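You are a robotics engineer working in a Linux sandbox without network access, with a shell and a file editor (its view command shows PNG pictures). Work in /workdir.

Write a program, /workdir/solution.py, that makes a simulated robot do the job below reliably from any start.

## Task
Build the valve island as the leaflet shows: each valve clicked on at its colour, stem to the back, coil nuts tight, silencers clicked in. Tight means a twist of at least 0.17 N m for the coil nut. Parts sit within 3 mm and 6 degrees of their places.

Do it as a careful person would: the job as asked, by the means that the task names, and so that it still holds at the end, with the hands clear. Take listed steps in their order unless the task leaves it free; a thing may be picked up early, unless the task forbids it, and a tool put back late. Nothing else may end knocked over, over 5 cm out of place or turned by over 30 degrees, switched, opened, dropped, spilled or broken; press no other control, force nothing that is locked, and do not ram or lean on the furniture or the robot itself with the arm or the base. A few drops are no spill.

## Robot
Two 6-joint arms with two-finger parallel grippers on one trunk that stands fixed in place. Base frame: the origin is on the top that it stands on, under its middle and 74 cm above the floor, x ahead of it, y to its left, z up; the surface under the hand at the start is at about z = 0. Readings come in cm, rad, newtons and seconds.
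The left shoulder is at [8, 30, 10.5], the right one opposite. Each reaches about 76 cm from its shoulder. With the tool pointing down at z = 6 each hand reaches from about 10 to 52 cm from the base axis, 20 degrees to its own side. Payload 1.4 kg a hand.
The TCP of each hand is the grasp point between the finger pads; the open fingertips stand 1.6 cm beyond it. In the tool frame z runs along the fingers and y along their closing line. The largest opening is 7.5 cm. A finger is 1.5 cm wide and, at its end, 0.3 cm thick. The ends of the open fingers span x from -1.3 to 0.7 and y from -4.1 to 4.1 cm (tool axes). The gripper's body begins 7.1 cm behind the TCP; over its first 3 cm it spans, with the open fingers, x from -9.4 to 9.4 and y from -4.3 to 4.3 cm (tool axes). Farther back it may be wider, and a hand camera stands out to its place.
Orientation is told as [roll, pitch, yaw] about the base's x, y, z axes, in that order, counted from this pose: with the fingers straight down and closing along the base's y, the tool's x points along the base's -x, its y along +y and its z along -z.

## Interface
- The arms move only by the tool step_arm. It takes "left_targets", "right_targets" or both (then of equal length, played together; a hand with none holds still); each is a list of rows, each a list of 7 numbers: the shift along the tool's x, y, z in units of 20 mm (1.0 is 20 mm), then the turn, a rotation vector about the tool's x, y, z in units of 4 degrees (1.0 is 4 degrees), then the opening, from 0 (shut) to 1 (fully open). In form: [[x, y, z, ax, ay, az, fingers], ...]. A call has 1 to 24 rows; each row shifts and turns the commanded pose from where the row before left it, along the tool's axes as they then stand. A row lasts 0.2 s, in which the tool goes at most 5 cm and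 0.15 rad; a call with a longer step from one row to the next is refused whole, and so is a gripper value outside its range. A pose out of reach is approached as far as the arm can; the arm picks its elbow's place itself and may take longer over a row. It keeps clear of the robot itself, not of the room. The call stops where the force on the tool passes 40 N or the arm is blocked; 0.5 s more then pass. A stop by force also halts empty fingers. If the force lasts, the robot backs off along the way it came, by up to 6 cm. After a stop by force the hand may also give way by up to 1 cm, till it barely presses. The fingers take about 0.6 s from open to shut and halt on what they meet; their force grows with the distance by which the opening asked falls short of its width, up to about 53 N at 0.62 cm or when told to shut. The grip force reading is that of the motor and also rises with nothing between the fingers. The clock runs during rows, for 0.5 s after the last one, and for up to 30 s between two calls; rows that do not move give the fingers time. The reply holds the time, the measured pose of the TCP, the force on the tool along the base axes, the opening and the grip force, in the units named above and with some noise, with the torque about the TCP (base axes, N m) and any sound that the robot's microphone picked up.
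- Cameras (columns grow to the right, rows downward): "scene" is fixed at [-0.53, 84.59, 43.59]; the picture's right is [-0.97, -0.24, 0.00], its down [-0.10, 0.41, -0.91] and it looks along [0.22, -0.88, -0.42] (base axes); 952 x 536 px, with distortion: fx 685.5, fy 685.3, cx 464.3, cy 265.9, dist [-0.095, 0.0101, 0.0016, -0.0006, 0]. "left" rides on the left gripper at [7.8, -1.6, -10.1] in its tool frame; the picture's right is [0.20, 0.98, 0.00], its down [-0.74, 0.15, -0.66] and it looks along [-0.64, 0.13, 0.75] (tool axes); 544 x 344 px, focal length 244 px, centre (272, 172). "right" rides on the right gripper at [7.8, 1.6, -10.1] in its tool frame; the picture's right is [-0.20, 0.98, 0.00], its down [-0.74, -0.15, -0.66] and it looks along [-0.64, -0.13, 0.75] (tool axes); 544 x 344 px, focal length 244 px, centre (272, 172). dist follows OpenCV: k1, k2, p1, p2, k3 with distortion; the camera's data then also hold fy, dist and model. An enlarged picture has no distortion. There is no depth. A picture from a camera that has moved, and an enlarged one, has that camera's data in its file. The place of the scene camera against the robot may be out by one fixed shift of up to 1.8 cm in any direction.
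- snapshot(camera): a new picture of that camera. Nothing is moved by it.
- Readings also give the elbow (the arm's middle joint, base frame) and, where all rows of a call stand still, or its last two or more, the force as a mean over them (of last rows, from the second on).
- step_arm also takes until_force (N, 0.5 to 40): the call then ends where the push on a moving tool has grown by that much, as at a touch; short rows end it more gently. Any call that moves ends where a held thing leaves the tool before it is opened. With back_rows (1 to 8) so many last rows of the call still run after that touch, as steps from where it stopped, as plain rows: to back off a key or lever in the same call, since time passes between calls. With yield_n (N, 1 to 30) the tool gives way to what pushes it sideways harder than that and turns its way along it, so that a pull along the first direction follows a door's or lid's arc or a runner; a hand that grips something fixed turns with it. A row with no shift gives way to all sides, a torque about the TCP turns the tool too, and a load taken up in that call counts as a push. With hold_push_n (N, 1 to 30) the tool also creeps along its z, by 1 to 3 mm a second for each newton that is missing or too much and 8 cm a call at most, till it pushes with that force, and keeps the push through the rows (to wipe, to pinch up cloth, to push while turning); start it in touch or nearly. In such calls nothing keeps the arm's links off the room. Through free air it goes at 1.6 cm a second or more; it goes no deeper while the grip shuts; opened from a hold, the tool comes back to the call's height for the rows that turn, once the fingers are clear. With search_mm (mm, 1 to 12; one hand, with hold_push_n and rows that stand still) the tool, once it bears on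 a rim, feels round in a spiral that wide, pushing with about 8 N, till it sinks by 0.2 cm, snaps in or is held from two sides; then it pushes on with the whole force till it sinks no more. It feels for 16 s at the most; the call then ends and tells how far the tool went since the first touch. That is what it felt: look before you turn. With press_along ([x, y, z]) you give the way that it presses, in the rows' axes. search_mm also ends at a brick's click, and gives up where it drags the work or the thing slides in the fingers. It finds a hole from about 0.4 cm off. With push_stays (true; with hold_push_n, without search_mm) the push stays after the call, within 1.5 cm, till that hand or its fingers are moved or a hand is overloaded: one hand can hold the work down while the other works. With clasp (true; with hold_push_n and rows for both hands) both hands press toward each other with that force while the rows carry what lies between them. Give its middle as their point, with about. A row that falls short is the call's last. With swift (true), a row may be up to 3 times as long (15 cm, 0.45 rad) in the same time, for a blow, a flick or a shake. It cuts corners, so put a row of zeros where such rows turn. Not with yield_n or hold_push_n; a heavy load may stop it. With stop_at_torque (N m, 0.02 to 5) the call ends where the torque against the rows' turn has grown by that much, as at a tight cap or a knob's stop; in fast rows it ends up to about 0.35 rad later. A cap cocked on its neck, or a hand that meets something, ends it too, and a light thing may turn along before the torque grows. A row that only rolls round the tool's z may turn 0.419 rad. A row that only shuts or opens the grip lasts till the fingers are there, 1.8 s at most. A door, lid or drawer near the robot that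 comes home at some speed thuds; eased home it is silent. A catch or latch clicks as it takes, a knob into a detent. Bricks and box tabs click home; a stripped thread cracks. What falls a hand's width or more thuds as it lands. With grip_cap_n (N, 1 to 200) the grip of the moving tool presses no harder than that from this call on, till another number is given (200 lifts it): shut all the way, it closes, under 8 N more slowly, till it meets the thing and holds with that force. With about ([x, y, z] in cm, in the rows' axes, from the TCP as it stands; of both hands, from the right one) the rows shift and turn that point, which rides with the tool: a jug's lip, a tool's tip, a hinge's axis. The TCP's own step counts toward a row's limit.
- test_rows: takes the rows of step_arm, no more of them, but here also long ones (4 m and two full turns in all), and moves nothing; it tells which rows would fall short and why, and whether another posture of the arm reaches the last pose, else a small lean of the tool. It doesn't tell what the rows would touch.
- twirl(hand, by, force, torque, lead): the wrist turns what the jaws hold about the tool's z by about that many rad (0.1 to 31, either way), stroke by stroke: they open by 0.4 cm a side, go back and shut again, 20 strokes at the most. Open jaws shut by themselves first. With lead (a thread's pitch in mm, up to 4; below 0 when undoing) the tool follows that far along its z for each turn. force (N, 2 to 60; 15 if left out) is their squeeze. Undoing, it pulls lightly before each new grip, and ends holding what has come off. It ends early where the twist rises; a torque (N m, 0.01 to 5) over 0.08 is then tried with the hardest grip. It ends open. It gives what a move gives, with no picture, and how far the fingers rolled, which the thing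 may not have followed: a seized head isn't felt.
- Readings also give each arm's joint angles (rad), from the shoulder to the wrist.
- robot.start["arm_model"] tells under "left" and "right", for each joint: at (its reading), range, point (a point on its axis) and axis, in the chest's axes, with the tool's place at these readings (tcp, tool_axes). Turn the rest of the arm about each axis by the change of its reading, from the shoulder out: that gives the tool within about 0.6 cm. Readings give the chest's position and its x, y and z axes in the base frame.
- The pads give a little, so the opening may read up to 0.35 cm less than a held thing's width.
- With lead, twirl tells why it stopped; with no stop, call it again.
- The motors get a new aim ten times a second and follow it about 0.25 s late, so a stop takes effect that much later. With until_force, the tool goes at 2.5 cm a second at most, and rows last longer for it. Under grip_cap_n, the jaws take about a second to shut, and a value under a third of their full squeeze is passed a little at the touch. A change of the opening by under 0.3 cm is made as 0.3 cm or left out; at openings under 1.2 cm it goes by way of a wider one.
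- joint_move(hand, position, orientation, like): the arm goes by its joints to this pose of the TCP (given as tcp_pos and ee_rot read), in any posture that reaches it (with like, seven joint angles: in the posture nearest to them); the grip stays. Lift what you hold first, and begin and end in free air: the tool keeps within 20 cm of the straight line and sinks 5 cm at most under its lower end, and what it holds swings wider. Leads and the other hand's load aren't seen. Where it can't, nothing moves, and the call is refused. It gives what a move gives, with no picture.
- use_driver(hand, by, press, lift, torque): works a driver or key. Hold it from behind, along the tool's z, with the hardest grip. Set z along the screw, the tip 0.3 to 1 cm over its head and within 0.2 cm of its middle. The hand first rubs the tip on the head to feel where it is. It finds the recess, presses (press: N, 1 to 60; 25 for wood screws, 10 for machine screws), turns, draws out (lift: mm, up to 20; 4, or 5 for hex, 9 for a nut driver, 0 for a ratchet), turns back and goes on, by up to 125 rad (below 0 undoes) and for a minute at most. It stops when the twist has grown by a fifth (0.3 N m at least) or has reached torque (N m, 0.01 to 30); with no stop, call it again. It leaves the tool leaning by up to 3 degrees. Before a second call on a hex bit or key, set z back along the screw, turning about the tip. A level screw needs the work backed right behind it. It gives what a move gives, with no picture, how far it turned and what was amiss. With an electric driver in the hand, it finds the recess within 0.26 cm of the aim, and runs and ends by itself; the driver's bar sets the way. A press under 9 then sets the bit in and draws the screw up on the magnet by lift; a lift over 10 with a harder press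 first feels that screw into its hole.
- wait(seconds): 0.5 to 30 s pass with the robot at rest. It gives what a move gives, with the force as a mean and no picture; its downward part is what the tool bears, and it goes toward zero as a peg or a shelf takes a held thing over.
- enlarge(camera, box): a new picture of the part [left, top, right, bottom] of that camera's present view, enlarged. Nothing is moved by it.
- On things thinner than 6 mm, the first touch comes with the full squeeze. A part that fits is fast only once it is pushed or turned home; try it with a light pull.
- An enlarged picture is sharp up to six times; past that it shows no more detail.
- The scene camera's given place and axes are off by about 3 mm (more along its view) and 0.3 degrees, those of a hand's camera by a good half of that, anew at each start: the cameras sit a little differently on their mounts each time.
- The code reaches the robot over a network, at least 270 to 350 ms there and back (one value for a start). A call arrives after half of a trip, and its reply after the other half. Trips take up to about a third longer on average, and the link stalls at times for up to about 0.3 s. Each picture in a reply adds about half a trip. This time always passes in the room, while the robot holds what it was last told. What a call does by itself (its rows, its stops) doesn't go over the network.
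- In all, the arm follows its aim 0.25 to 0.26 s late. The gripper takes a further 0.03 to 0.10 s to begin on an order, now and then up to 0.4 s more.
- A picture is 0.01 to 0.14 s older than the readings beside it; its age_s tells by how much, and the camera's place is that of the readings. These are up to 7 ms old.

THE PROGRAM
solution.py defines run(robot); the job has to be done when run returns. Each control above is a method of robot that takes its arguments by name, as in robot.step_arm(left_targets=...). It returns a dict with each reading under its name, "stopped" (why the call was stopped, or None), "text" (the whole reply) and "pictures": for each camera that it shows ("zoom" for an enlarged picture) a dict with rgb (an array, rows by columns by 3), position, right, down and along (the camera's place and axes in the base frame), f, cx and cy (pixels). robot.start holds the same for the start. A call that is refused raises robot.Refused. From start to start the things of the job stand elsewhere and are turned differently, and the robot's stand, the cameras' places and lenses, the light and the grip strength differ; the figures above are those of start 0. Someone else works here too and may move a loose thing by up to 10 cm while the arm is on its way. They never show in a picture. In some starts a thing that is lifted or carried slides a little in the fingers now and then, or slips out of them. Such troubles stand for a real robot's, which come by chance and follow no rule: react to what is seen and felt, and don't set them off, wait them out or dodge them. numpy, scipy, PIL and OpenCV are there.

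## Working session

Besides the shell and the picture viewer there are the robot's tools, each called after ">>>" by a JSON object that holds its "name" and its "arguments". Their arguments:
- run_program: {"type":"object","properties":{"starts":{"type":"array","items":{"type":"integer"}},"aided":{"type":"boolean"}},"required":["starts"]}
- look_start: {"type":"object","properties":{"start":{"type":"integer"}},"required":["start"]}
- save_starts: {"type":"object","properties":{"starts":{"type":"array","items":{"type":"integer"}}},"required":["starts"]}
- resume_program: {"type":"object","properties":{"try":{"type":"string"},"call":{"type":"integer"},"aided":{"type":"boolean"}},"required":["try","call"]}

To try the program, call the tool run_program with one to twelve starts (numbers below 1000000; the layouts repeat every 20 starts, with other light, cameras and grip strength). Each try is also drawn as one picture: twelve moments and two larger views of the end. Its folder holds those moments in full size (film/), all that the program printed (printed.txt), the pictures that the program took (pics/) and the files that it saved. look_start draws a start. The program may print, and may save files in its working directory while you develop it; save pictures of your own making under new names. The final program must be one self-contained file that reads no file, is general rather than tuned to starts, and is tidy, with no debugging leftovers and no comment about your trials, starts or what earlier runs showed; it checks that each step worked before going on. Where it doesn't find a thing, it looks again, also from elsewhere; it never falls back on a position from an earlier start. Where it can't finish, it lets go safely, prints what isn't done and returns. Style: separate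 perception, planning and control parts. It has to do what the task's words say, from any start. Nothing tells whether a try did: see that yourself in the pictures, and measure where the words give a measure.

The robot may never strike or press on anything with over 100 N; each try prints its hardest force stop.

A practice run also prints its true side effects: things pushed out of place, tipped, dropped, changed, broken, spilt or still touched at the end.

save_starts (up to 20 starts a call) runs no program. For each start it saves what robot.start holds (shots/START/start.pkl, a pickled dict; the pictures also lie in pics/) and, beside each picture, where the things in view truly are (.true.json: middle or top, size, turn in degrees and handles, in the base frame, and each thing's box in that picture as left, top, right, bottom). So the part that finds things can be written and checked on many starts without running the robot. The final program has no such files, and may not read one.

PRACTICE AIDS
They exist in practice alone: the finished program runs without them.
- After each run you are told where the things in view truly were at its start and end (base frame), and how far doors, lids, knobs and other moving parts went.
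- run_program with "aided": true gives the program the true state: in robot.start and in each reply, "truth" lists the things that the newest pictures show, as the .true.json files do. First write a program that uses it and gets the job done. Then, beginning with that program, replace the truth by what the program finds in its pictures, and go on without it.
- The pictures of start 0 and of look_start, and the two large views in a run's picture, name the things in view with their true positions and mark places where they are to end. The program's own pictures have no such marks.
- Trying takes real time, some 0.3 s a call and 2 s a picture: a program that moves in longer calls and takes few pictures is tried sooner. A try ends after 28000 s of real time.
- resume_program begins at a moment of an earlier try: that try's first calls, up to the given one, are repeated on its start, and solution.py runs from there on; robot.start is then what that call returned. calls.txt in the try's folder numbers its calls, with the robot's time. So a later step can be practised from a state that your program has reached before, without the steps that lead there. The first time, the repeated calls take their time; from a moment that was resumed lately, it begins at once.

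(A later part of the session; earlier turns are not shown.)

```bash
cd /workdir; cat src/d_detect.py src/e_scene.py
```

```text
# ======================================================================================
# Perception: finding things in one picture
# ======================================================================================

FIELD_LOW, FIELD_HIGH = np.array([-6.0, -62.0]), np.array([66.0, 70.0])
UNTELLING = ("none", "any", "mirror")


class Shot:
    """A picture from a hand's camera, with the arm's posture and opening when it was taken."""

    def __init__(self, picture, hand, width, calibration, balance=None):
        self.hand, self.width, self.calibration = hand, width, calibration
        self.view = View(picture, balance)
        self.q = calibration.chains[hand].backward(read_camera(picture) @ inverse(calibration.mounts[hand]))
        self.colours = Colours(cv2.GaussianBlur(self.view.rgb, (0, 0), max(0.6, self.view.f / 400)))
        self.sighted = None

    @property
    def camera(self):
        """The camera's true pose: by the manifold where that was sighted, else by the calibration."""
        if self.sighted is None:
            return self.calibration.camera(self.hand, self.q)
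        return self.calibration.manifold() @ inverse(self.sighted)

    @property
    def tool(self):
        return self.camera @ inverse(self.calibration.mount(self.hand))

    def hand_bodies(self):
        return hand_bodies(self.tool, self.width)

    def pixels(self, points):
        return self.view.project(moved(inverse(self.camera), points))

    def rays(self, pixels):
        return self.view.rays(pixels) @ self.camera[:3, :3].T

    def on_level(self, pixels, height):
        rays, eye = self.rays(pixels), self.camera[:3, 3]
        return eye + rays * (height - eye[2]) / np.minimum(rays[:, 2:], -1e-3)

    def sees(self, points, bodies=()):
        """Which points lie in the picture, hidden neither by the hand nor by other bodies."""
        offsets = np.atleast_2d(points) - self.camera[:3, 3]
        distance = np.linalg.norm(offsets, axis=1)
        depth = cast(self.hand_bodies() + list(bodies), self.camera[:3, 3], offsets / distance[:, None])[0]
        return self.view.inside(self.pixels(np.atleast_2d(points)), 2) & (depth > distance - 0.2)

    def covered(self, bodies, margin=1, but=()):
        """A mask of the pixels that bodies cover, but for their faces of some materials."""
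        columns, rows = np.meshgrid(*(np.arange(2, n, 4) for n in self.view.size))
        what = cast(bodies, self.camera[:3, 3], self.rays(np.c_[columns.ravel(), rows.ravel()]))[1]
        mask = ~np.isin(materials(bodies, what), ("none", *but)).reshape(rows.shape)
        mask = cv2.dilate(mask.astype(np.uint8), np.ones((2 * margin + 1,) * 2))
        return cv2.resize(mask, tuple(self.view.size.tolist()), interpolation=cv2.INTER_NEAREST) > 0


def round_kernel(size):
    return cv2.getStructuringElement(cv2.MORPH_ELLIPSE, (size, size))


def patches(shot, colour, hidden, height=1.5, narrowest=1.5, largest=45):
    """The middles of the patches of a colour, as places at a height above the table."""
    grid = np.stack(np.meshgrid(*(np.arange(a, b, 0.2) for a, b in zip(FIELD_LOW, FIELD_HIGH)), indexing="ij"), -1)
    pixels = shot.pixels(np.dstack([grid, np.full(grid.shape[:2], height)]))
    like = shot.view.sample(pixels, (shot.colours.like(colour) * ~hidden).astype(np.float32))
    mask = ((like > 0.4) & shot.view.inside(pixels)).astype(np.uint8)
    if narrowest:
        mask = cv2.morphologyEx(mask, cv2.MORPH_CLOSE, round_kernel(7))
        mask = cv2.morphologyEx(mask, cv2.MORPH_OPEN, round_kernel(int(narrowest / 0.2)))
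    _, _, stats, middles = cv2.connectedComponentsWithStats(mask)
    return [np.r_[FIELD_LOW + 0.2 * middle[::-1], height]
            for area, middle in zip(stats[1:, cv2.CC_STAT_AREA] * 0.04, middles[1:]) if 0.4 < area < largest]


def manifold_guesses(shot):
    """Poses and colour orders of the manifold, from pairs of coloured tabs that have the mat before them."""
    hidden, mat = shot.covered(shot.hand_bodies(), 0), shot.colours.like("mat").astype(np.float32)
    tabs = {c: [p for p in patches(shot, c, hidden, DECK - 0.2, 0, 9)
                if shot.view.sample(shot.pixels(p - np.outer((1.5, 2, 3), X))[None], mat).max() > 0.5] for c in COLOURS}
    for order in itertools.permutations(COLOURS):
        for i, j in itertools.combinations(range(3), 2):
            for first, second in itertools.product(tabs[order[i]], tabs[order[j]]):
                row = first - second
                if abs(np.linalg.norm(row) / (STATIONS[i] - STATIONS[j]) - 1) < 0.17 and row[1] > 2 * abs(row[0]):
                    R = about(2, math.atan2(-row[0], row[1]))
                    yield frame((first + second) * (0.5, 0.5, 0) + R @ (3.4, -(STATIONS[i] + STATIONS[j]) / 2, 0), R), order


class Window:
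    """A coarse grid of pixels round a place, on which the colours of a shape at rest are tried."""

    STEP, SLIDE = 0.25, 8

    def __init__(self, shot, place, reach, others):
        self.shot, self.eye = shot, shot.camera[:3, 3]
        local = moved(inverse(shot.camera), place)
        self.spacing = self.STEP * shot.view.f / local[2]
        half = int(reach * np.linalg.norm(local) / local[2] / self.STEP) + 1 + self.SLIDE
        steps = np.arange(-half, half + 1) * self.spacing
        self.middle = shot.pixels(place)
        self.grid = self.middle + np.stack(np.meshgrid(steps, steps), -1)
        rays = shot.rays(self.grid.reshape(-1, 2))
        open_view = cast(others, self.eye, rays)[0] > np.linalg.norm(local) - 0.5
        self.open = open_view.reshape(self.grid.shape[:2]) & shot.view.inside(self.grid)
        self.colours = Colours(shot.view.sample(self.grid, cv2.blur(shot.view.rgb, (max(1, int(self.spacing)),) * 2)))
        self.inner = rays.reshape(*self.grid.shape[:2], 3)[self.SLIDE:-self.SLIDE, self.SLIDE:-self.SLIDE]
        self.gains = {}

    def best_place(self, shape, pose, pivot):
        """Slides a pose to where its colours fit best. Returns the area that they gain, and the pose."""
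        what = cast([(shape, pose)], self.eye, self.inner.reshape(-1, 3))[1]
        faces = materials([(shape, pose)], what).reshape(self.inner.shape[:2])
        score = np.zeros((2 * self.SLIDE + 1,) * 2, np.float32)
        for material in set(np.unique(faces)) - set(UNTELLING):
            if material not in self.gains:
                gain = self.colours.like(material) - (0.7 if material in ("steel", "knurl") else 0.45)
                self.gains[material] = (gain * self.open).astype(np.float32)
            score += cv2.matchTemplate(self.gains[material], (faces == material).astype(np.float32), cv2.TM_CCORR)
        row, column = np.unravel_index(score.argmax(), score.shape)
        point = moved(pose, pivot)
        pixel = self.shot.pixels(point) + (np.array([column, row]) - self.SLIDE) * self.spacing
        return score.max() * self.STEP ** 2, shifted(pose, self.shot.on_level(pixel, point[2])[0] - point)


def resting_guesses(shot, kind, place, ways, others, count=4):
    """Of the ways of resting (number, level) near a place, the few poses whose colours agree best with the picture."""
    reach = np.linalg.norm(kind.shape.corners - kind.body, axis=1).max()
    window, tried = Window(shot, place, reach, others), []
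    for number, level in ways:
        rest, period = kind.rests[number]
        spot = shot.on_level(window.middle, level + moved(rest, kind.body)[2])[0]
        for yaw in np.arange(0, max(period - 0.01, 0.01), 18 * DEG):
            pose = frame((spot[0], spot[1], level), about(2, yaw)) @ rest
            tried.append((*window.best_place(kind.shape, pose, kind.body), (number, level), yaw, period + 1e-6))
    tried.sort(key=lambda t: -t[0])
    chosen = []
    for gain, pose, way, yaw, period in tried:
        apart = [abs((yaw - y + period / 2) % period - period / 2) for _, w, y in chosen if w == way]
        if gain > max(0.5, (0.8 if apart else 0.6) * tried[0][0]) and min(apart, default=HALF) > 25 * DEG:
            chosen.append((pose, way, yaw))
    return [(pose, way[0]) for pose, way, _ in chosen[:count]]


def resting_doubt(pose, shift, yaw, height=0.05, tilt=0.4 * DEG):
    """Covariance of a small step of a thing that may slide and turn on what carries it."""
    turn = adjoint(frame(R=pose[:3, :3].T))
    return turn @ spread((shift, shift, height), (tilt, tilt, yaw)) @ turn.T


def colour_agreement(shot, shape, pose, others):
    """The share of a shape's picture that has the right colours, and the share of it that is in sight."""
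    corners = shot.pixels(moved(pose, shape.corners))
    grid = np.stack(np.meshgrid(*np.linspace(corners.min(0), corners.max(0), 28).T), -1)
    rays, eye = shot.rays(grid.reshape(-1, 2)), shot.camera[:3, 3]
    depth, what = cast([(shape, pose)], eye, rays)
    faces = materials([(shape, pose)], what)
    telling = ~np.isin(faces, UNTELLING)
    in_sight = telling & (depth < cast(others, eye, rays)[0] + 0.05) & shot.view.inside(grid).ravel()
    colours = Colours(shot.view.sample(grid))
    agreeing = sum(colours.like(m).ravel()[in_sight & (faces == m)].sum() for m in np.unique(faces[in_sight]))
    return agreeing / (in_sight.sum() + 1e-9), in_sight.sum() / (telling.sum() + 1e-9)


def fit_part(shot, shape, pose, covariance, others):
    """Fits a part by its edges. The fit's quality also counts its colours, and its share tells how much was in sight."""
    fit = fit_model(shot.view, shot.camera, shape, pose, covariance, others, count=150)
    agreement, fit.share = colour_agreement(shot, shape, fit.pose, others)
    fit.quality = math.sqrt(fit.quality) * agreement
    return fit


def fit_leaning(shot, kind, pose, others):
    """Fits a part that may have come to rest aslant, against something else."""
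    pivot = moved(pose, kind.body)
    starts = [frame(pivot, rotation(22 * DEG * axis)) @ frame(-pivot) @ pose for axis in (0 * X, X, -X, Y, -Y)]
    return max((fit_part(shot, kind.shape, start, resting_doubt(start, 0.4, 7 * DEG, 0.35, 9 * DEG), others)
                for start in starts), key=lambda fit: fit.quality)


def label_evidence(shot, pose, others):
    """For each side of a coil, counted from its -x face: above zero where the light label shows, below where not."""
    across, up = np.meshgrid(np.linspace(-0.9, 0.9, 13), (-1.05, -0.9, -0.25, 0, 0.25, 0.9, 1.05))
    face = np.stack([np.full(up.shape, -1.41), across, up + COIL_HEIGHT / 2], -1)
    evidence = np.zeros(4)
    for side, spin in enumerate(spins(4)):
        points = moved(pose @ spin, face)
        pixels = shot.pixels(points)
        facing = -(pose @ spin)[:3, 0] @ unit(shot.camera[:3, 3] - points[3, 6])
        if facing > 0.15 and shot.sees(points.reshape(-1, 3), others).mean() > 0.9:
            grey = shot.view.sample(pixels).mean(2)
            ratio = (np.percentile(grey[2:5], 70) + 0.03) / (np.median(grey[[0, 1, 5, 6]]) + 0.03)
            sharpness = ramp(np.linalg.norm(pixels[0, 6] - pixels[-1, 6]), 4, 16) * ramp(facing, 0.15, 0.35)
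            evidence[side] = sharpness * np.clip((ratio - 1.4) / 0.3, -1, 2)
    return evidence


def lens_of(picture):
    return {"size": np.array(picture["rgb"].shape[1::-1]), "centre": (picture["cx"], picture["cy"]), "f": picture["f"]}


def zoom_box(lens, points):
    """The part of a picture, of the picture's own shape, that holds points given in the camera's frame."""
    size = lens["size"]
    pixels = np.clip(lens["centre"] + lens["f"] * points[:, :2] / np.maximum(points[:, 2:], 1), 0, size)
    extent = np.rint(size * np.clip((np.ptp(pixels, axis=0) / size).max(), 0.25, 1))
    corner = np.rint(np.clip((pixels.min(0) + pixels.max(0) - extent) / 2, 0, size - extent))
    return np.r_[corner, corner + extent].astype(int).tolist()


# ======================================================================================
# Perception: the scene as it is known from all pictures
# ======================================================================================

GOOD_PART, FAIR_PART, GOOD_MANIFOLD = 0.55, 0.4, 0.55
WORK_ZONE = 37
LOOKS = {"brass": ["brass", "glare"]}


class Part:
    """A part. While it is held, grip is its pose in the tool's frame; once it is mounted, seat is its y on the manifold."""

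    def __init__(self, kind, pose, quality):
        self.kind, self.pose, self.quality = kind, pose, quality
        self.grip, self.seat, self.mishaps = None, None, 0
        self.tight, self.turns, self.proud = kind is not NUT, 0.0, 0.0
        self.label = np.zeros(4)

    @property
    def mounted(self):
        return self.seat is not None

    @property
    def middle(self):
        return moved(self.pose, self.kind.body)

    @property
    def label_known(self):
        second, first = np.sort(self.label)[-2:]
        return first - second > 1.2

    def weigh_label(self, shot, others):
        """Adds a picture's evidence on a coil's label, and turns the pose so that the label is on its -x face."""
        self.label += label_evidence(shot, self.pose, others)
        side = int(self.label.argmax())
        self.pose, self.label = self.pose @ spins(4)[side], np.roll(self.label, -side)


class Clutter:
    """What else stands on the table: wherever no picture has shown the bare mat, or a known thing, behind a place."""

    CELL = 0.5
    LEVELS = np.array([0.3, 1.0, 2.0, 3.5, 5.0, 7.0, 9.0, 11.0, 13.0])

    def __init__(self):
        axes = [np.arange(low, high, self.CELL) for low, high in zip(FIELD_LOW, FIELD_HIGH)]
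        self.upright = np.stack(np.meshgrid(*axes, self.LEVELS, indexing="ij"), -1).astype(np.float32)
        self.leaning = self.upright + np.outer(self.LEVELS / LEAFLET_SLOPE, X).astype(np.float32)
        self.unseen = np.ones((2, *self.upright.shape[:3]), bool)
        self._field = None

    def carve(self, shot, known, held=()):
        mat = cv2.morphologyEx((shot.colours.like("mat") > 0.5).astype(np.uint8), cv2.MORPH_OPEN, round_kernel(5))
        tape = (shot.colours.like("yellow") > 0.3) & cv2.dilate(mat, round_kernel(21))
        floor = cv2.morphologyEx(mat | tape | shot.covered(known), cv2.MORPH_CLOSE, round_kernel(5))
        floor = (floor > 0) & ~shot.covered(shot.hand_bodies() + list(held))
        for points, unseen in zip((self.upright, self.leaning), self.unseen):
            pixels = shot.pixels(points[unseen])
            free = shot.view.inside(pixels)
            free[free] = floor[tuple(pixels[free, ::-1].astype(int).T)]
            unseen[unseen] = ~free
        self._field = None

    def heights(self):
        """Columns where something may stand, and slopes where a leaflet may lean."""
        columns = np.r_[0, self.LEVELS[1:], self.LEVELS[-1] + 1][np.cumprod(self.unseen[0], axis=2).sum(2)]
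        columns = ndimage.grey_opening(columns, size=(2, 2))
        leaning = ndimage.binary_opening(self.unseen[1].all(2), np.ones((3, 16)))
        leaning[:int((24 - FIELD_LOW[0]) / self.CELL)] = False
        columns[ndimage.binary_dilation(leaning, np.ones((11, 3)))] = 0
        behind = np.cumsum(np.cumsum(leaning, axis=0) > 0, axis=0) * self.CELL
        return np.where(behind > 0, np.minimum(behind * LEAFLET_SLOPE, 27), columns)

    def distance(self, points):
        if self._field is None:
            heights = self.heights()[..., None]
            empty = (np.arange(64) * self.CELL > heights) | (heights == 0)
            self._field = (ndimage.distance_transform_edt(empty) * self.CELL - 0.25).astype(np.float32)
        index = (points - np.r_[FIELD_LOW, 0]) / self.CELL
        return ndimage.map_coordinates(self._field, index.T, order=1, mode="nearest")


class Scene:
    def __init__(self, calibration):
        self.calibration = calibration
        self.colours, self.manifold_shape, self.rack = None, None, None
        self.parts, self.clutter, self.last_seen = [], Clutter(), {}

    @property
    def manifold(self):
        return self.calibration.manifold()

    def fixtures(self):
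        return [(self.manifold_shape, self.manifold)] + ([] if self.rack is None else [(RACK, self.rack)])

    def bodies(self, without=None):
        """The known things, but for the table and for what is held."""
        return self.fixtures() + [(p.kind.shape, p.pose) for p in self.parts if p is not without and p.grip is None]

    def surroundings(self, shot, without=None):
        """Everything that shows in a shot, but for one part."""
        held = [(p.kind.shape, shot.tool @ p.grip) for p in self.parts if p.grip is not None and p is not without]
        return shot.hand_bodies() + self.bodies(without) + held + [(TABLE, np.eye(4))]

    def loose(self, kind):
        return [p for p in self.parts if p.kind is kind and not p.mounted]

    def missing(self, kind):
        return NEEDED[kind] - sum(p.kind is kind for p in self.parts)

    def forget(self, part, place, fallen):
        """Notes that a part is lost near a place."""
        self.parts.remove(part)
        self.last_seen[part.kind] = (place, fallen)

    def fit_held(self, shot, part):
        """A held part's pose in the tool's frame: near where it was, unless it fits clearly better farther off."""
        lever, others, best = adjoint(inverse(part.grip)), self.surroundings(shot, part), None
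        for shift, swing, turn in ((0.15, 1.5, 0.8), (0.4, 7, 1.5), (0.9, 16, 3)):
            if swing < 10 or best.quality < 0.72:
                doubt = lever @ spread((shift, 0.12, shift), np.array([turn, swing, turn]) * DEG) @ lever.T
                fit = fit_part(shot, part.kind.shape, shot.tool @ part.grip, doubt, others)
                best = fit if best is None or fit.quality > best.quality + 0.04 else best
        log("  grip", "q %.2f share %.2f" % (best.quality, best.share), to_step(inverse(shot.tool) @ best.pose @ inverse(part.grip)) * (1, 1, 1, 57, 57, 57))  #dev
        show(shot, best, part.kind.name)  #dev
        return inverse(shot.tool) @ best.pose if best.quality > FAIR_PART else part.grip

    def fit_seated(self, shot, part, y):
        """Fits a part that has been let go at a seat: on its guides, unless it fits clearly better off them."""
        seat, others = self.manifold @ part.kind.seated(y), self.surroundings(shot, part)
        guided, loose = (fit_part(shot, part.kind.shape, shifted(seat, 0.2 * Z), doubt, others) for doubt in (
            spread((0.04, 0.04, 0.35), (DEG, DEG, 3 * DEG)), spread((0.4, 0.4, 0.5), 7 * DEG)))
        fit = loose if loose.quality > guided.quality + 0.06 else guided
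        show(shot, fit, part.kind.name)  #dev
        log("  off seat", part.kind.name, "q %.2f %.2f share %.2f" % (guided.quality, loose.quality, fit.share), to_step(inverse(seat) @ fit.pose) * (1, 1, 1, 57, 57, 57), truth_of(part, fit.pose))  #dev
        fit.quality *= fit.share > 0.3
        return fit

    def off_seat(self, shot, part, y, fit):
        """Takes in a fit of a part at a seat. Returns the part's small step from the seat."""
        part.pose = fit.pose
        if part.kind is COIL:
            part.weigh_label(shot, self.surroundings(shot, part))
        return to_step(inverse(self.manifold @ part.kind.seated(y)) @ part.pose) * (1, 1, 1, 1, 1, not part.kind.round)

    def find_manifold(self, shots):
        """Looks for the manifold by its tabs and takes in the best sight of it."""
        lever = adjoint(frame((-3.4, 0, DECK)))
        doubt, sights = lever @ spread((0.3, 0.3, 0.8), (4 * DEG, 4 * DEG, 2 * DEG)) @ lever.T, []
        for shot in shots:
            others = shot.hand_bodies() + [(TABLE, np.eye(4))]
            for pose, order in manifold_guesses(shot):
                if self.colours in (None, order):
                    fit = fit_model(shot.view, shot.camera, manifold_shape(order), pose, doubt, others)
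                    if fit.quality > GOOD_MANIFOLD and fit.count > 100:
                        sights.append((fit.quality * math.sqrt(fit.count), fit, shot, order))
        if not sights:
            return False
        _, fit, shot, order = max(sights, key=lambda sight: sight[0])
        if self.colours is None:
            self.colours, self.manifold_shape = order, manifold_shape(order)
            self.calibration.state[:3] = *fit.pose[:2, 3], math.atan2(fit.pose[1, 0], fit.pose[0, 0])
        self._learn(shot, fit)
        return True

    def sight_manifold(self, shot):
        """Fits the manifold where it is expected, and learns from that where the camera is."""
        doubt = 6 * self.calibration.doubt(shot.hand, shot.q)
        island, members = self.manifold_shape, [self.manifold_shape]
        for part in self.parts:
            if part.mounted and part.kind in VALVES.values():
                island = island.joined(part.kind.shape, part.kind.seated(part.seat))
                members.append(part.kind.shape)
        others = [body for body in self.surroundings(shot) if body[0] not in members]
        fit = fit_model(shot.view, shot.camera, island, self.manifold, doubt, others)
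        show(shot, fit)  #dev
        if fit.quality > GOOD_MANIFOLD and fit.count > 80:
            self._learn(shot, fit)
        return shot.sighted is not None

    def _learn(self, shot, fit):
        seen = inverse(shot.camera) @ fit.pose
        self.calibration.learn(shot.hand, shot.q, seen, fit.covariance)
        shot.sighted = self.calibration.blend(shot.hand, shot.q, seen, fit.covariance)
        for part in self.parts:
            if part.mounted:
                part.pose = self.manifold @ part.kind.seated(part.seat)

    def _ways(self, kind, place, fallen):
        """The ways in which a part that is seen at a place may rest, each with the height of what carries it."""
        if self.rack is None:
            at_rack = kind is GASKET
        else:
            at_rack = RACK.distance(moved(inverse(self.rack), place[None]))[0] < 2.5
        levels = {0.0}
        if fallen:
            firm = [(p.kind.shape, p.pose) for p in self.parts if p.mounted] + self.fixtures()
            depths = [cast(firm, place * (1, 1, 0) + offset + 20 * Z, -Z[None])[0][0] for offset in (0, X, -X, Y, -Y)]
            levels |= {round(20 - depth, 1) for depth in depths if np.isfinite(depth)}
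        ways = {(n, level) for n in range(len(kind.rests) if fallen else kind.usual) for level in levels}
        if kind is SILENCER or (kind is GASKET and at_rack):
            ways.discard((0, 0.0))
        if at_rack and kind.stored:
            ways.add((0, kind.stored))
        return sorted(ways)

    def _judge(self, kind, pose, shots):
        """Fits a guess in the first shot and checks it in the two others that show it best."""
        def fitted(shot, start, shift, yaw):
            return fit_part(shot, kind.shape, start, resting_doubt(start, shift, yaw), self.surroundings(shot))

        fits = [fitted(shots[0], pose, 0.25, 7 * DEG)]
        pose, middle = fits[0].pose, moved(fits[0].pose, kind.body)
        if fits[0].quality < 0.7 * GOOD_PART or fits[0].share < 0.5:
            return 0.0, pose
        corners = moved(pose, kind.shape.solids[0].corners)
        showing = [s for s in shots[1:] if s.sees(corners).mean() > 0.8]
        showing.sort(key=lambda s: np.linalg.norm(s.camera[:3, 3] - middle))
        fits += [fit for fit in (fitted(s, pose, 0.2, 4 * DEG) for s in showing[:2]) if fit.share > 0.6]
        places = np.array([moved(fit.pose, kind.body) for fit in fits])
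        qualities = np.array([fit.quality for fit in fits])
        mean = np.average(places, axis=0, weights=qualities ** 2 + 1e-9)
        scatter = np.linalg.norm(places - mean, axis=1).mean()
        return (qualities.mean() + qualities.max()) / 2 - 0.3 * max(0, scatter - 0.12), shifted(pose, mean - middle)

    def identify(self, kinds, place, shots, fallen):
        """The part that best explains a patch of colour in the first shot, or None."""
        others, found = self.surroundings(shots[0])[:-1], []
        for kind in kinds:
            for pose, way in resting_guesses(shots[0], kind, place, self._ways(kind, place, fallen), others):
                quality, pose = self._judge(kind, pose, shots)
                found.append(Part(kind, pose, quality - (way >= kind.usual) * (0.22 if kind is NUT else 0.04)))
        best = max(found, key=lambda part: part.quality, default=None)
        return best if best and best.quality > GOOD_PART else None

    def search(self, shots, wanted=tuple(NEEDED), near=None, fallen=False):
        """Looks in shots for the wanted parts that are missing: in the work zone, or round a place."""
        hidden = [shot.covered(self.surroundings(shot), but=("mat", "white", "deck", "mirror")) for shot in shots]
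        for colour in dict.fromkeys(kind.colour for kind in wanted if self.missing(kind) > 0):
            kinds = [kind for kind in NEEDED if kind.colour == colour]
            seeds = [(shot, place) for shot, mask in zip(shots, hidden) for look in LOOKS.get(colour, [colour])
                     for place in patches(shot, look, mask) if self._may_lie_at(place, near)]
            seeds.sort(key=lambda seed: np.linalg.norm(seed[0].camera[:3, 3] - seed[1]))
            found, refused = [], []
            for shot, place in seeds:
                ray = unit(place - shot.camera[:3, 3])[None]
                if (np.isfinite(cast([(p.kind.shape, p.pose) for p in found], shot.camera[:3, 3], ray)[0][0])
                        or sum(np.linalg.norm(place - other) < 2 for other in refused) >= 4):
                    continue
                part = self.identify(kinds, place, [shot] + [s for s in shots if s is not shot], fallen)
                if part and all(np.linalg.norm(part.middle - p.middle) > 1.7 for p in found + self.parts):
                    found.append(part)
                else:
                    refused.append(place)
            for part in sorted(found, key=lambda p: -p.quality):
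                if self.missing(part.kind) > 0:
                    part.mishaps = int(fallen)
                    self.parts.append(part)
                    for shot in shots if part.kind is COIL else ():
                        part.weigh_label(shot, self.surroundings(shot, part))

    def _may_lie_at(self, place, near):
        x, y, _ = moved(inverse(self.manifold), place)
        if near is not None:
            return np.linalg.norm(place - near) < 16
        return abs(y) < WORK_ZONE and x < 29 and np.linalg.norm(place[:2]) > 5

    def find_rack(self, shots):
        """Fits the rack under the gaskets that it holds."""
        sights = []
        for gasket, post in itertools.product([p for p in self.loose(GASKET) if p.pose[2, 3] > 1], POSTS):
            pose = frame(gasket.pose[:3, 3] * (1, 1, 0), self.manifold[:3, :3]) @ frame(-Y * post)
            for shot in sorted(shots, key=lambda s: -s.sees(moved(pose, RACK.skin[::10])).mean())[:2]:
                fit = fit_model(shot.view, shot.camera, RACK, pose, resting_doubt(pose, 0.3, 2 * DEG), self.surroundings(shot))
                sights.append((fit.quality * math.sqrt(fit.count), fit.quality, fit.pose))
        _, quality, pose = max(sights, key=lambda sight: sight[0], default=(0, 0, None))
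        self.rack = pose if quality > 0.45 else None

    def carve(self, shots):
        for shot in shots:
            held = [(p.kind.shape, shot.tool @ p.grip) for p in self.parts if p.grip is not None]
            self.clutter.carve(shot, self.bodies(), held)
```

```bash
cd /workdir; cat src/f_kinematics.py src/h_control.py
```

```text
# ======================================================================================
# Kinematics of the arms, and their calibration against the manifold
# ======================================================================================

HANDS = ("left", "right")
TOOL_DOWN = np.diag([-1.0, 1.0, -1.0])
STIFFNESS = np.array([80.0, 80.0, 80.0, 10.0, 10.0, 10.0])


def about(axis, angles):
    """Rotations about one of the three axes, for an array of angles."""
    i, j = (axis + 1) % 3, (axis + 2) % 3
    R = np.zeros((*np.shape(angles), 3, 3))
    R[..., axis, axis] = 1
    R[..., i, i] = R[..., j, j] = np.cos(angles)
    R[..., j, i] = np.sin(angles)
    R[..., i, j] = -R[..., j, i]
    return R


def read_pose(reply, hand):
    roll, pitch, yaw = reply[hand + "_ee_rot"]
    return frame(reply[hand + "_tcp_pos"], about(2, yaw) @ about(1, pitch) @ about(0, roll) @ TOOL_DOWN)


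def read_camera(picture):
    u, _, v = np.linalg.svd(np.c_[picture["right"], picture["down"], picture["along"]])
    return frame(picture["position"], u @ v)


class Chain:
    """An arm with a waist, three pitch joints and a wrist whose two axes meet. Works on arrays of postures."""

    def __init__(self, model, chest):
        used = [i for i, (low, high) in enumerate(model["range"]) if high > low]
        at, points, axes, self.limits = (np.array(model[k], float)[used] for k in ("at", "point", "axis", "range"))
        self.signs = np.sign([axes[0, 2], 1, 1, 1, axes[4, 0], axes[5, 2]])
        self.base = (points[0] + chest) * (1, 1, 0)
        wrist = points[5] + axes[5] * ((points[4] - points[5]) @ axes[5])
        upper, fore = points[2] - points[1], points[3] - points[2]
        self.shoulder = np.array([np.hypot(*(points[1] - points[0])[:2]), points[1, 2] + chest[2]])
        self.lengths = [np.linalg.norm(link) for link in (upper, fore, wrist - points[3])]
        self.crook = angle_between(upper, fore) - at[2]
        self.tool = np.array(model["tool_axes"]) @ (model["tcp"] - wrist)
        self.barred = []

    def joints(self, q):
        """Where the shoulder, the elbow, the forearm's end and the wrist are."""
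        slopes = np.cumsum(q[..., 1:4], axis=-1) + (0, self.crook, 0)
        links = np.stack([np.sin(slopes), np.cos(slopes)], axis=-1) * np.array(self.lengths)[:, None]
        planar = self.shoulder + np.cumsum(np.concatenate([0 * links[..., :1, :], links], axis=-2), axis=-2)
        waist = self.signs[0] * q[..., :1]
        return self.base + np.stack([planar[..., 0] * np.cos(waist), planar[..., 0] * np.sin(waist), planar[..., 1]], -1)

    def wrist_axes(self, q):
        return about(2, self.signs[0] * q[..., 0]) @ about(1, q[..., 1:4].sum(-1) - math.pi)

    def forward(self, q):
        T = np.zeros((*q.shape[:-1], 4, 4))
        T[..., :3, :3] = (self.wrist_axes(q) @ about(0, self.signs[4] * (q[..., 4] - math.pi / 2))
                          @ about(2, self.signs[5] * q[..., 5]) @ TOOL_DOWN)
        T[..., :3, 3] = self.joints(q)[..., 3, :] + T[..., :3, :3] @ self.tool
        T[..., 3, 3] = 1
        return T

    def backward(self, T):
        """The postures for tool poses, whatever the joints' limits."""
        wrist = T[..., :3, 3] - T[..., :3, :3] @ self.tool - self.base
        waist = np.arctan2(wrist[..., 1], wrist[..., 0])
        R = about(2, -waist) @ T[..., :3, :3] @ TOOL_DOWN
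        pitch = np.arctan2(R[..., 0, 2], R[..., 2, 2]) + math.pi
        lean, roll = -np.arcsin(np.clip(R[..., 1, 2], -1, 1)), np.arctan2(R[..., 1, 0], R[..., 1, 1])
        upper, fore, drop = self.lengths
        out = np.hypot(wrist[..., 0], wrist[..., 1]) - drop * np.sin(pitch) - self.shoulder[0]
        up = wrist[..., 2] - drop * np.cos(pitch) - self.shoulder[1]
        bend = np.arccos(np.clip((out ** 2 + up ** 2 - upper ** 2 - fore ** 2) / (2 * upper * fore), -1, 1))
        shoulder = np.arctan2(out, up) - np.arctan2(fore * np.sin(bend), upper + fore * np.cos(bend))
        elbow = bend - self.crook
        return self.signs * np.stack([waist, shoulder, elbow, pitch - shoulder - elbow, lean, roll], -1) + (
            0, 0, 0, 0, math.pi / 2, 0)

    def margin(self, q):
        """How far postures are from the nearest limit of a joint, or from a stretched elbow."""
        return np.minimum(np.minimum(q - self.limits[:, 0], self.limits[:, 1] - q).min(-1), q[..., 2] - 0.55)

    def slope(self, q, point):
        """How a point of the tool moves with each joint."""
        poses = self.forward(q + 1e-5 * np.eye(7, 6))
        places = poses[:, :3, :3] @ point + poses[:, :3, 3]
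        return (places[:6] - places[6]) / 1e-5

    def wind_up(self, q, force, point):
        """How far the joints' aims must lead for the tool to press with a force (N) at a point of its own."""
        return self.slope(q, point) @ force / 100 / STIFFNESS


class Calibration:
    """Where the tools and their cameras truly are for given readings; learnt from sights of the manifold.

    The state holds the manifold's place and turn, then for each arm six joint offsets, a shift and
    a small step of the camera on its mount.
    """

    RESIDUE = spread(0.09, 0.35 * DEG)

    def __init__(self, start):
        self.chains = {h: Chain(start["arm_model"][h], np.array(start["chest position"])) for h in HANDS}
        self.mounts = {h: inverse(read_pose(start, h)) @ read_camera(start["pictures"][h]) for h in HANDS}
        self.rest = {h: self.chains[h].backward(read_pose(start, h)) for h in HANDS}
        arm = np.r_[np.array([1, 1, 1.5, 3.5, 3, 1.5]) * DEG, [0.35] * 3, [0.15] * 3, [0.2 * DEG] * 3]
        self.state, self.covariance = np.zeros(33), np.diag(np.r_[30, 30, 0.3, arm, arm] ** 2)

    def _terms(self, hand, state=None):
        terms = (self.state if state is None else state)[3 + 15 * HANDS.index(hand):][:15]
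        rest = self.chains[hand].forward(self.rest[hand] + np.outer((0, 1), terms[:6]))[:, :3, 3]
        return terms[:6], terms[6:9] + rest[0] - rest[1], terms[9:]

    def manifold(self, state=None):
        x, y, turn = (self.state if state is None else state)[:3]
        return frame((x, y, 0), about(2, turn))

    def tool(self, hand, q, state=None):
        offsets, shift, _ = self._terms(hand, state)
        T = self.chains[hand].forward(q + offsets)
        T[..., :3, 3] += shift
        return T

    def mount(self, hand, state=None):
        return self.mounts[hand] @ from_step(self._terms(hand, state)[2])

    def camera(self, hand, q, state=None):
        return self.tool(hand, q, state) @ self.mount(hand, state)

    def posture(self, hand, T):
        """The readings at which the tool truly is at the given poses."""
        offsets, shift, _ = self._terms(hand)
        T = np.array(T)
        T[..., :3, 3] -= shift
        return self.chains[hand].backward(T) - offsets

    def leaning_posture(self, hand, T):
        """As posture; but where the wrist cannot pitch down so far, the tool leans outward as little as it must."""
        chain, T = self.chains[hand], np.array(T)
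        for _ in range(5):
            q = self.posture(hand, T)
            excess, waist = np.maximum(0, q[..., 3] - chain.limits[3, 1] + 0.035), chain.signs[0] * q[..., 0]
            T[..., :3, :3] = about(2, waist) @ about(1, -0.6 * excess) @ about(2, -waist) @ T[..., :3, :3]
        return q

    def expect(self, hand, q, state=None):
        """The manifold's pose in the camera, its change with the state, and the noise of that model."""
        state = self.state if state is None else state
        seen = [inverse(self.camera(hand, q, x)) @ self.manifold(x) for x in state + 1e-5 * np.eye(34, 33, -1)]
        slope = np.array([to_step(inverse(seen[0]) @ T) for T in seen[1:]]).T / 1e-5
        lever = adjoint(inverse(self.manifold(state)) @ self.tool(hand, q, state))
        return seen[0], slope, lever @ self.RESIDUE @ lever.T

    def doubt(self, hand, q):
        """Covariance of a small step of the manifold, as that camera would see it."""
        _, slope, noise = self.expect(hand, q)
        return slope @ self.covariance @ slope.T + noise

    def learn(self, hand, q, seen, covariance):
        """Takes in the manifold's pose as one camera saw it."""
        state = self.state
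        for _ in range(3):
            expected, slope, noise = self.expect(hand, q, state)
            gain = self.covariance @ slope.T @ np.linalg.inv(slope @ self.covariance @ slope.T + noise + covariance)
            state = self.state + gain @ (to_step(inverse(expected) @ seen) + slope @ (state - self.state))
        self.state = state
        self.covariance = self.covariance - gain @ slope @ self.covariance
        self.covariance = (self.covariance + self.covariance.T) / 2

    def blend(self, hand, q, seen, covariance):
        """The likeliest pose of the manifold in the camera, from a sight of it and from the model."""
        expected, _, noise = self.expect(hand, q)
        return expected @ from_step(noise @ np.linalg.solve(noise + covariance, to_step(inverse(expected) @ seen)))


# ======================================================================================
# Control: moving an arm whose joints are soft and have friction
# ======================================================================================


class Trouble(Exception):
    """A step did not go as planned."""


class Friction:
    """How far each joint's aim leads it at rest: a bias, plus a band in the direction that it last moved."""

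    BANDS = np.array([0.005, 0.016, 0.017, 0.018, 0.011, 0.013])

    def __init__(self):
        self.state = np.c_[np.zeros(6), self.BANDS]
        self.covariance = np.array([np.diag([0.3 * b, 0.3 * b]) ** 2 for b in self.BANDS])

    def lead(self, sides):
        return self.state[:, 0] + sides * self.state[:, 1]

    def side(self, lead):
        return np.clip((lead - self.state[:, 0]) / self.state[:, 1], -1, 1)

    def learn(self, lead, sides, sliding, travel):
        for j, band in enumerate(self.BANDS):
            change = min(travel, 0.5) + 0.01
            P = self.covariance[j] + change * np.diag([0.4 * band, 0.2 * band]) ** 2
            row = np.array([1, sides[j]])
            miss = lead[j] - row @ self.state[j]
            if abs(sides[j]) == 1 and (sliding[j] or miss * sides[j] > 0):
                gain = P @ row / (row @ P @ row + 0.0007 ** 2)
                self.state[j] += gain * miss
                P = P - np.outer(gain, row @ P)
            self.state[j, 1] = np.clip(self.state[j, 1], 0.4 * band, 2 * band)
            self.covariance[j] = P


class Arm:
    """One arm. Postures are readings of the joints; poses are true poses, as far as they are known."""

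    def __init__(self, robot, hand, calibration):
        self.robot, self.hand, self.calibration = robot, hand, calibration
        self.chain, self.friction = calibration.chains[hand], Friction()
        self.opening, self.clicked, self.in_step = FULL_OPENING, False, True
        self.aim, self.trim = read_pose(robot.start, hand), np.eye(4)
        self._read(robot.start)

    def _read(self, reply):
        self.reply = reply
        self.q = self.chain.backward(read_pose(reply, self.hand))
        self.width, self.twist = reply[self.hand + "_width"], reply[self.hand + "_torque"][2]
        self.clicked = self.clicked or "snap" in reply["text"] or "click" in reply["text"]

    @property
    def pose(self):
        return self.trim @ self.calibration.tool(self.hand, self.q)

    def posture(self, T):
        return self.calibration.leaning_posture(self.hand, inverse(self.trim) @ T)

    def trim_by(self, shot):
        """Takes the tool's pose from a shot, for as long as the hand stays near."""
        self.trim = shot.tool @ inverse(self.calibration.tool(self.hand, shot.q))

    def _rows(self, aims):
        """The rows that lead from the commanded pose through others."""
        steps = [to_step(inverse(before) @ after) for before, after in zip([self.aim, *aims], aims)]
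        return {self.hand + "_targets": [
            [*(step[:3] / 2).tolist(), *(step[3:] / (4 * DEG)).tolist(), self.opening / FULL_OPENING] for step in steps]}

    def _play(self, aims, **options):
        """Plays commanded poses, one row each."""
        for first in range(0, len(aims), 24):
            part = aims[first:first + 24]
            reply = self.robot.step_arm(**self._rows(part), **options)
            self._read(reply)
            self.aim = part[-1]
            if reply["stopped"] or "out of reach" in reply["text"]:
                self.aim, self.in_step = self.chain.forward(self.q), False
                if "would meet" in reply["text"]:
                    self.chain.barred.append(self.q)
                raise Trouble("the %s arm was stopped: %s" % (self.hand, reply["stopped"] or "out of reach"))

    def _test(self, aims):
        """Asks the robot whether commanded poses keep clear of itself, and notes the first that does not."""
        aims = aims[::-1][::len(aims) // 24 + 1][::-1]
        short = re.search(r"row (\d+): the arm would meet", self.robot.test_rows(**self._rows(aims))["text"])
        if short:
            self.chain.barred.append(self.chain.backward(aims[int(short[1]) - 1]))
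            raise Trouble("the %s arm would meet the robot" % self.hand)

    def get_in_step(self):
        """Makes the commanded pose known again, after a stop has changed it. The hand must be in free air."""
        if not self.in_step:
            position, orientation = self.reply[self.hand + "_tcp_pos"], self.reply[self.hand + "_ee_rot"]
            aim = read_pose(self.reply, self.hand)
            try:
                self._read(self.robot.joint_move(hand=self.hand, position=position, orientation=orientation))
            except self.robot.Refused:
                return
            self.aim, self.in_step = aim, True

    def _aims(self, postures):
        """Commanded poses for joint aims, with no step longer than a row may be."""
        aims = [self.aim]
        for T in self.chain.forward(np.clip(postures, self.chain.limits[:, 0] + 0.003, self.chain.limits[:, 1] - 0.003)):
            distance, angle = separation(aims[-1], T)
            count = int(max(distance / 4.6, angle / 0.14)) + 1
            aims += [between(aims[-1], T, k / count) for k in range(1, count + 1)]
        return aims[1:]

    def follow(self, path, speed, rest=0, free=True, test=False):
        """Goes through postures at a speed in cm a row, with the aims leading by the joints' friction.

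        Rest is a number of still rows at the end; free tells that the hand touches nothing; test has the way tried first.
        """
        start, lead = self.q, self.chain.backward(self.aim) - self.q
        path = eased(self.chain, np.vstack([start, path]), speed)
        sides, anchor, aims = 0.7 * self.friction.side(lead), start, []
        for q in path:
            moving = np.abs(q - anchor) > 0.0006
            sides, anchor = np.where(moving, np.sign(q - anchor), sides), np.where(moving, q, anchor)
            aims.append(q + self.friction.lead(sides))
        aims = self._aims(np.array(aims))
        if test:
            self._test(aims)
        self._play(aims + aims[-1:] * rest)
        if free and self.in_step:
            travel = np.abs(np.diff(np.vstack([start, path]), axis=0)).sum(0)
            sliding = ((self.q - start) * sides > 0.001) | (travel > 0.1)
            self.friction.learn(self.chain.backward(self.aim) - self.q, sides, sliding, travel.max())

    def line(self, T, speed=1.5, **options):
        """Goes straight to a pose."""
        start = self.pose
        self.follow(self.posture([between(start, T, s) for s in np.linspace(0, 1, 7)[1:]]), speed, **options)

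    def settle(self, T, within, tries, vertical=0.3):
        """Works the tool to a pose that is near, in pulses that just overcome the joints' friction.

        A miss in height counts by the share that vertical gives.
        """
        for _ in range(tries):
            start, error, way = self.q, self.posture(T) - self.q, T[:3, 3] - self.pose[:3, 3]
            if np.linalg.norm(way * (1, 1, vertical)) < within and np.abs(error[3:]).max() < 0.012:
                return
            slope = self.chain.slope(start, np.zeros(3))
            error[3:] *= np.abs(error[3:]) > 0.008
            error[:3] = np.linalg.solve(slope[:3].T, way - error[3:] @ slope[3:])
            error[:3] *= np.abs(error[:3]) * np.linalg.norm(slope[:3], axis=1) > 0.02
            sides = np.sign(error)
            pulse = start + 0.7 * error + self.friction.lead(sides)
            self._play(self._aims(np.array([pulse] * 3 + [start + error + self.friction.lead(0)])))
            self.friction.learn(pulse - self.q, sides, (self.q - start) * sides > 0.001, 0.03)

    def press(self, T, force, point, rows=4):
        """Aims at a pose, and beyond it so far that a point of the tool presses with a force."""
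        q = self.posture(T)
        push = self.chain.wind_up(q, force, point)
        aim = q + push + self.friction.lead(np.clip(push / 0.005, -1, 1))
        aims = self._aims(np.linspace(self.chain.backward(self.aim), aim, rows + 1)[1:])
        self._play(aims + aims[-1:])

    def relax(self):
        """Lets the joints' aims rest where the joints are."""
        aims = np.linspace(self.chain.backward(self.aim), self.q + self.friction.lead(0), 4)[1:]
        self._play(self._aims(aims))

    def fingers(self, opening, force=None):
        self.opening = float(np.clip(opening, 0, FULL_OPENING))
        options = {} if force is None else {"grip_cap_n": force}
        self._play([self.aim] * 2, **options)


def eased(chain, path, speed):
    """Postures along a path, one a row, that start and end gently."""
    share = np.linspace(0, len(path) - 1, 8 * len(path))
    fine = np.array([np.interp(share, np.arange(len(path)), column) for column in path.T]).T
    steps = np.maximum(np.linalg.norm(np.diff(chain.forward(fine)[:, :3, 3], axis=0), axis=1),
                       25 * np.linalg.norm(np.diff(fine, axis=0), axis=1))
    along = np.r_[0, np.cumsum(steps + 1e-9)]
    count = int(along[-1] / speed) + min(4, 1 + int(2 * along[-1] / speed))
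    pace = np.minimum(np.minimum(np.arange(count) + 1.5, count - np.arange(count)), 4)
    marks = np.cumsum(pace) / pace.sum() * along[-1]
    return np.array([np.interp(marks, along, column) for column in fine.T]).T
```

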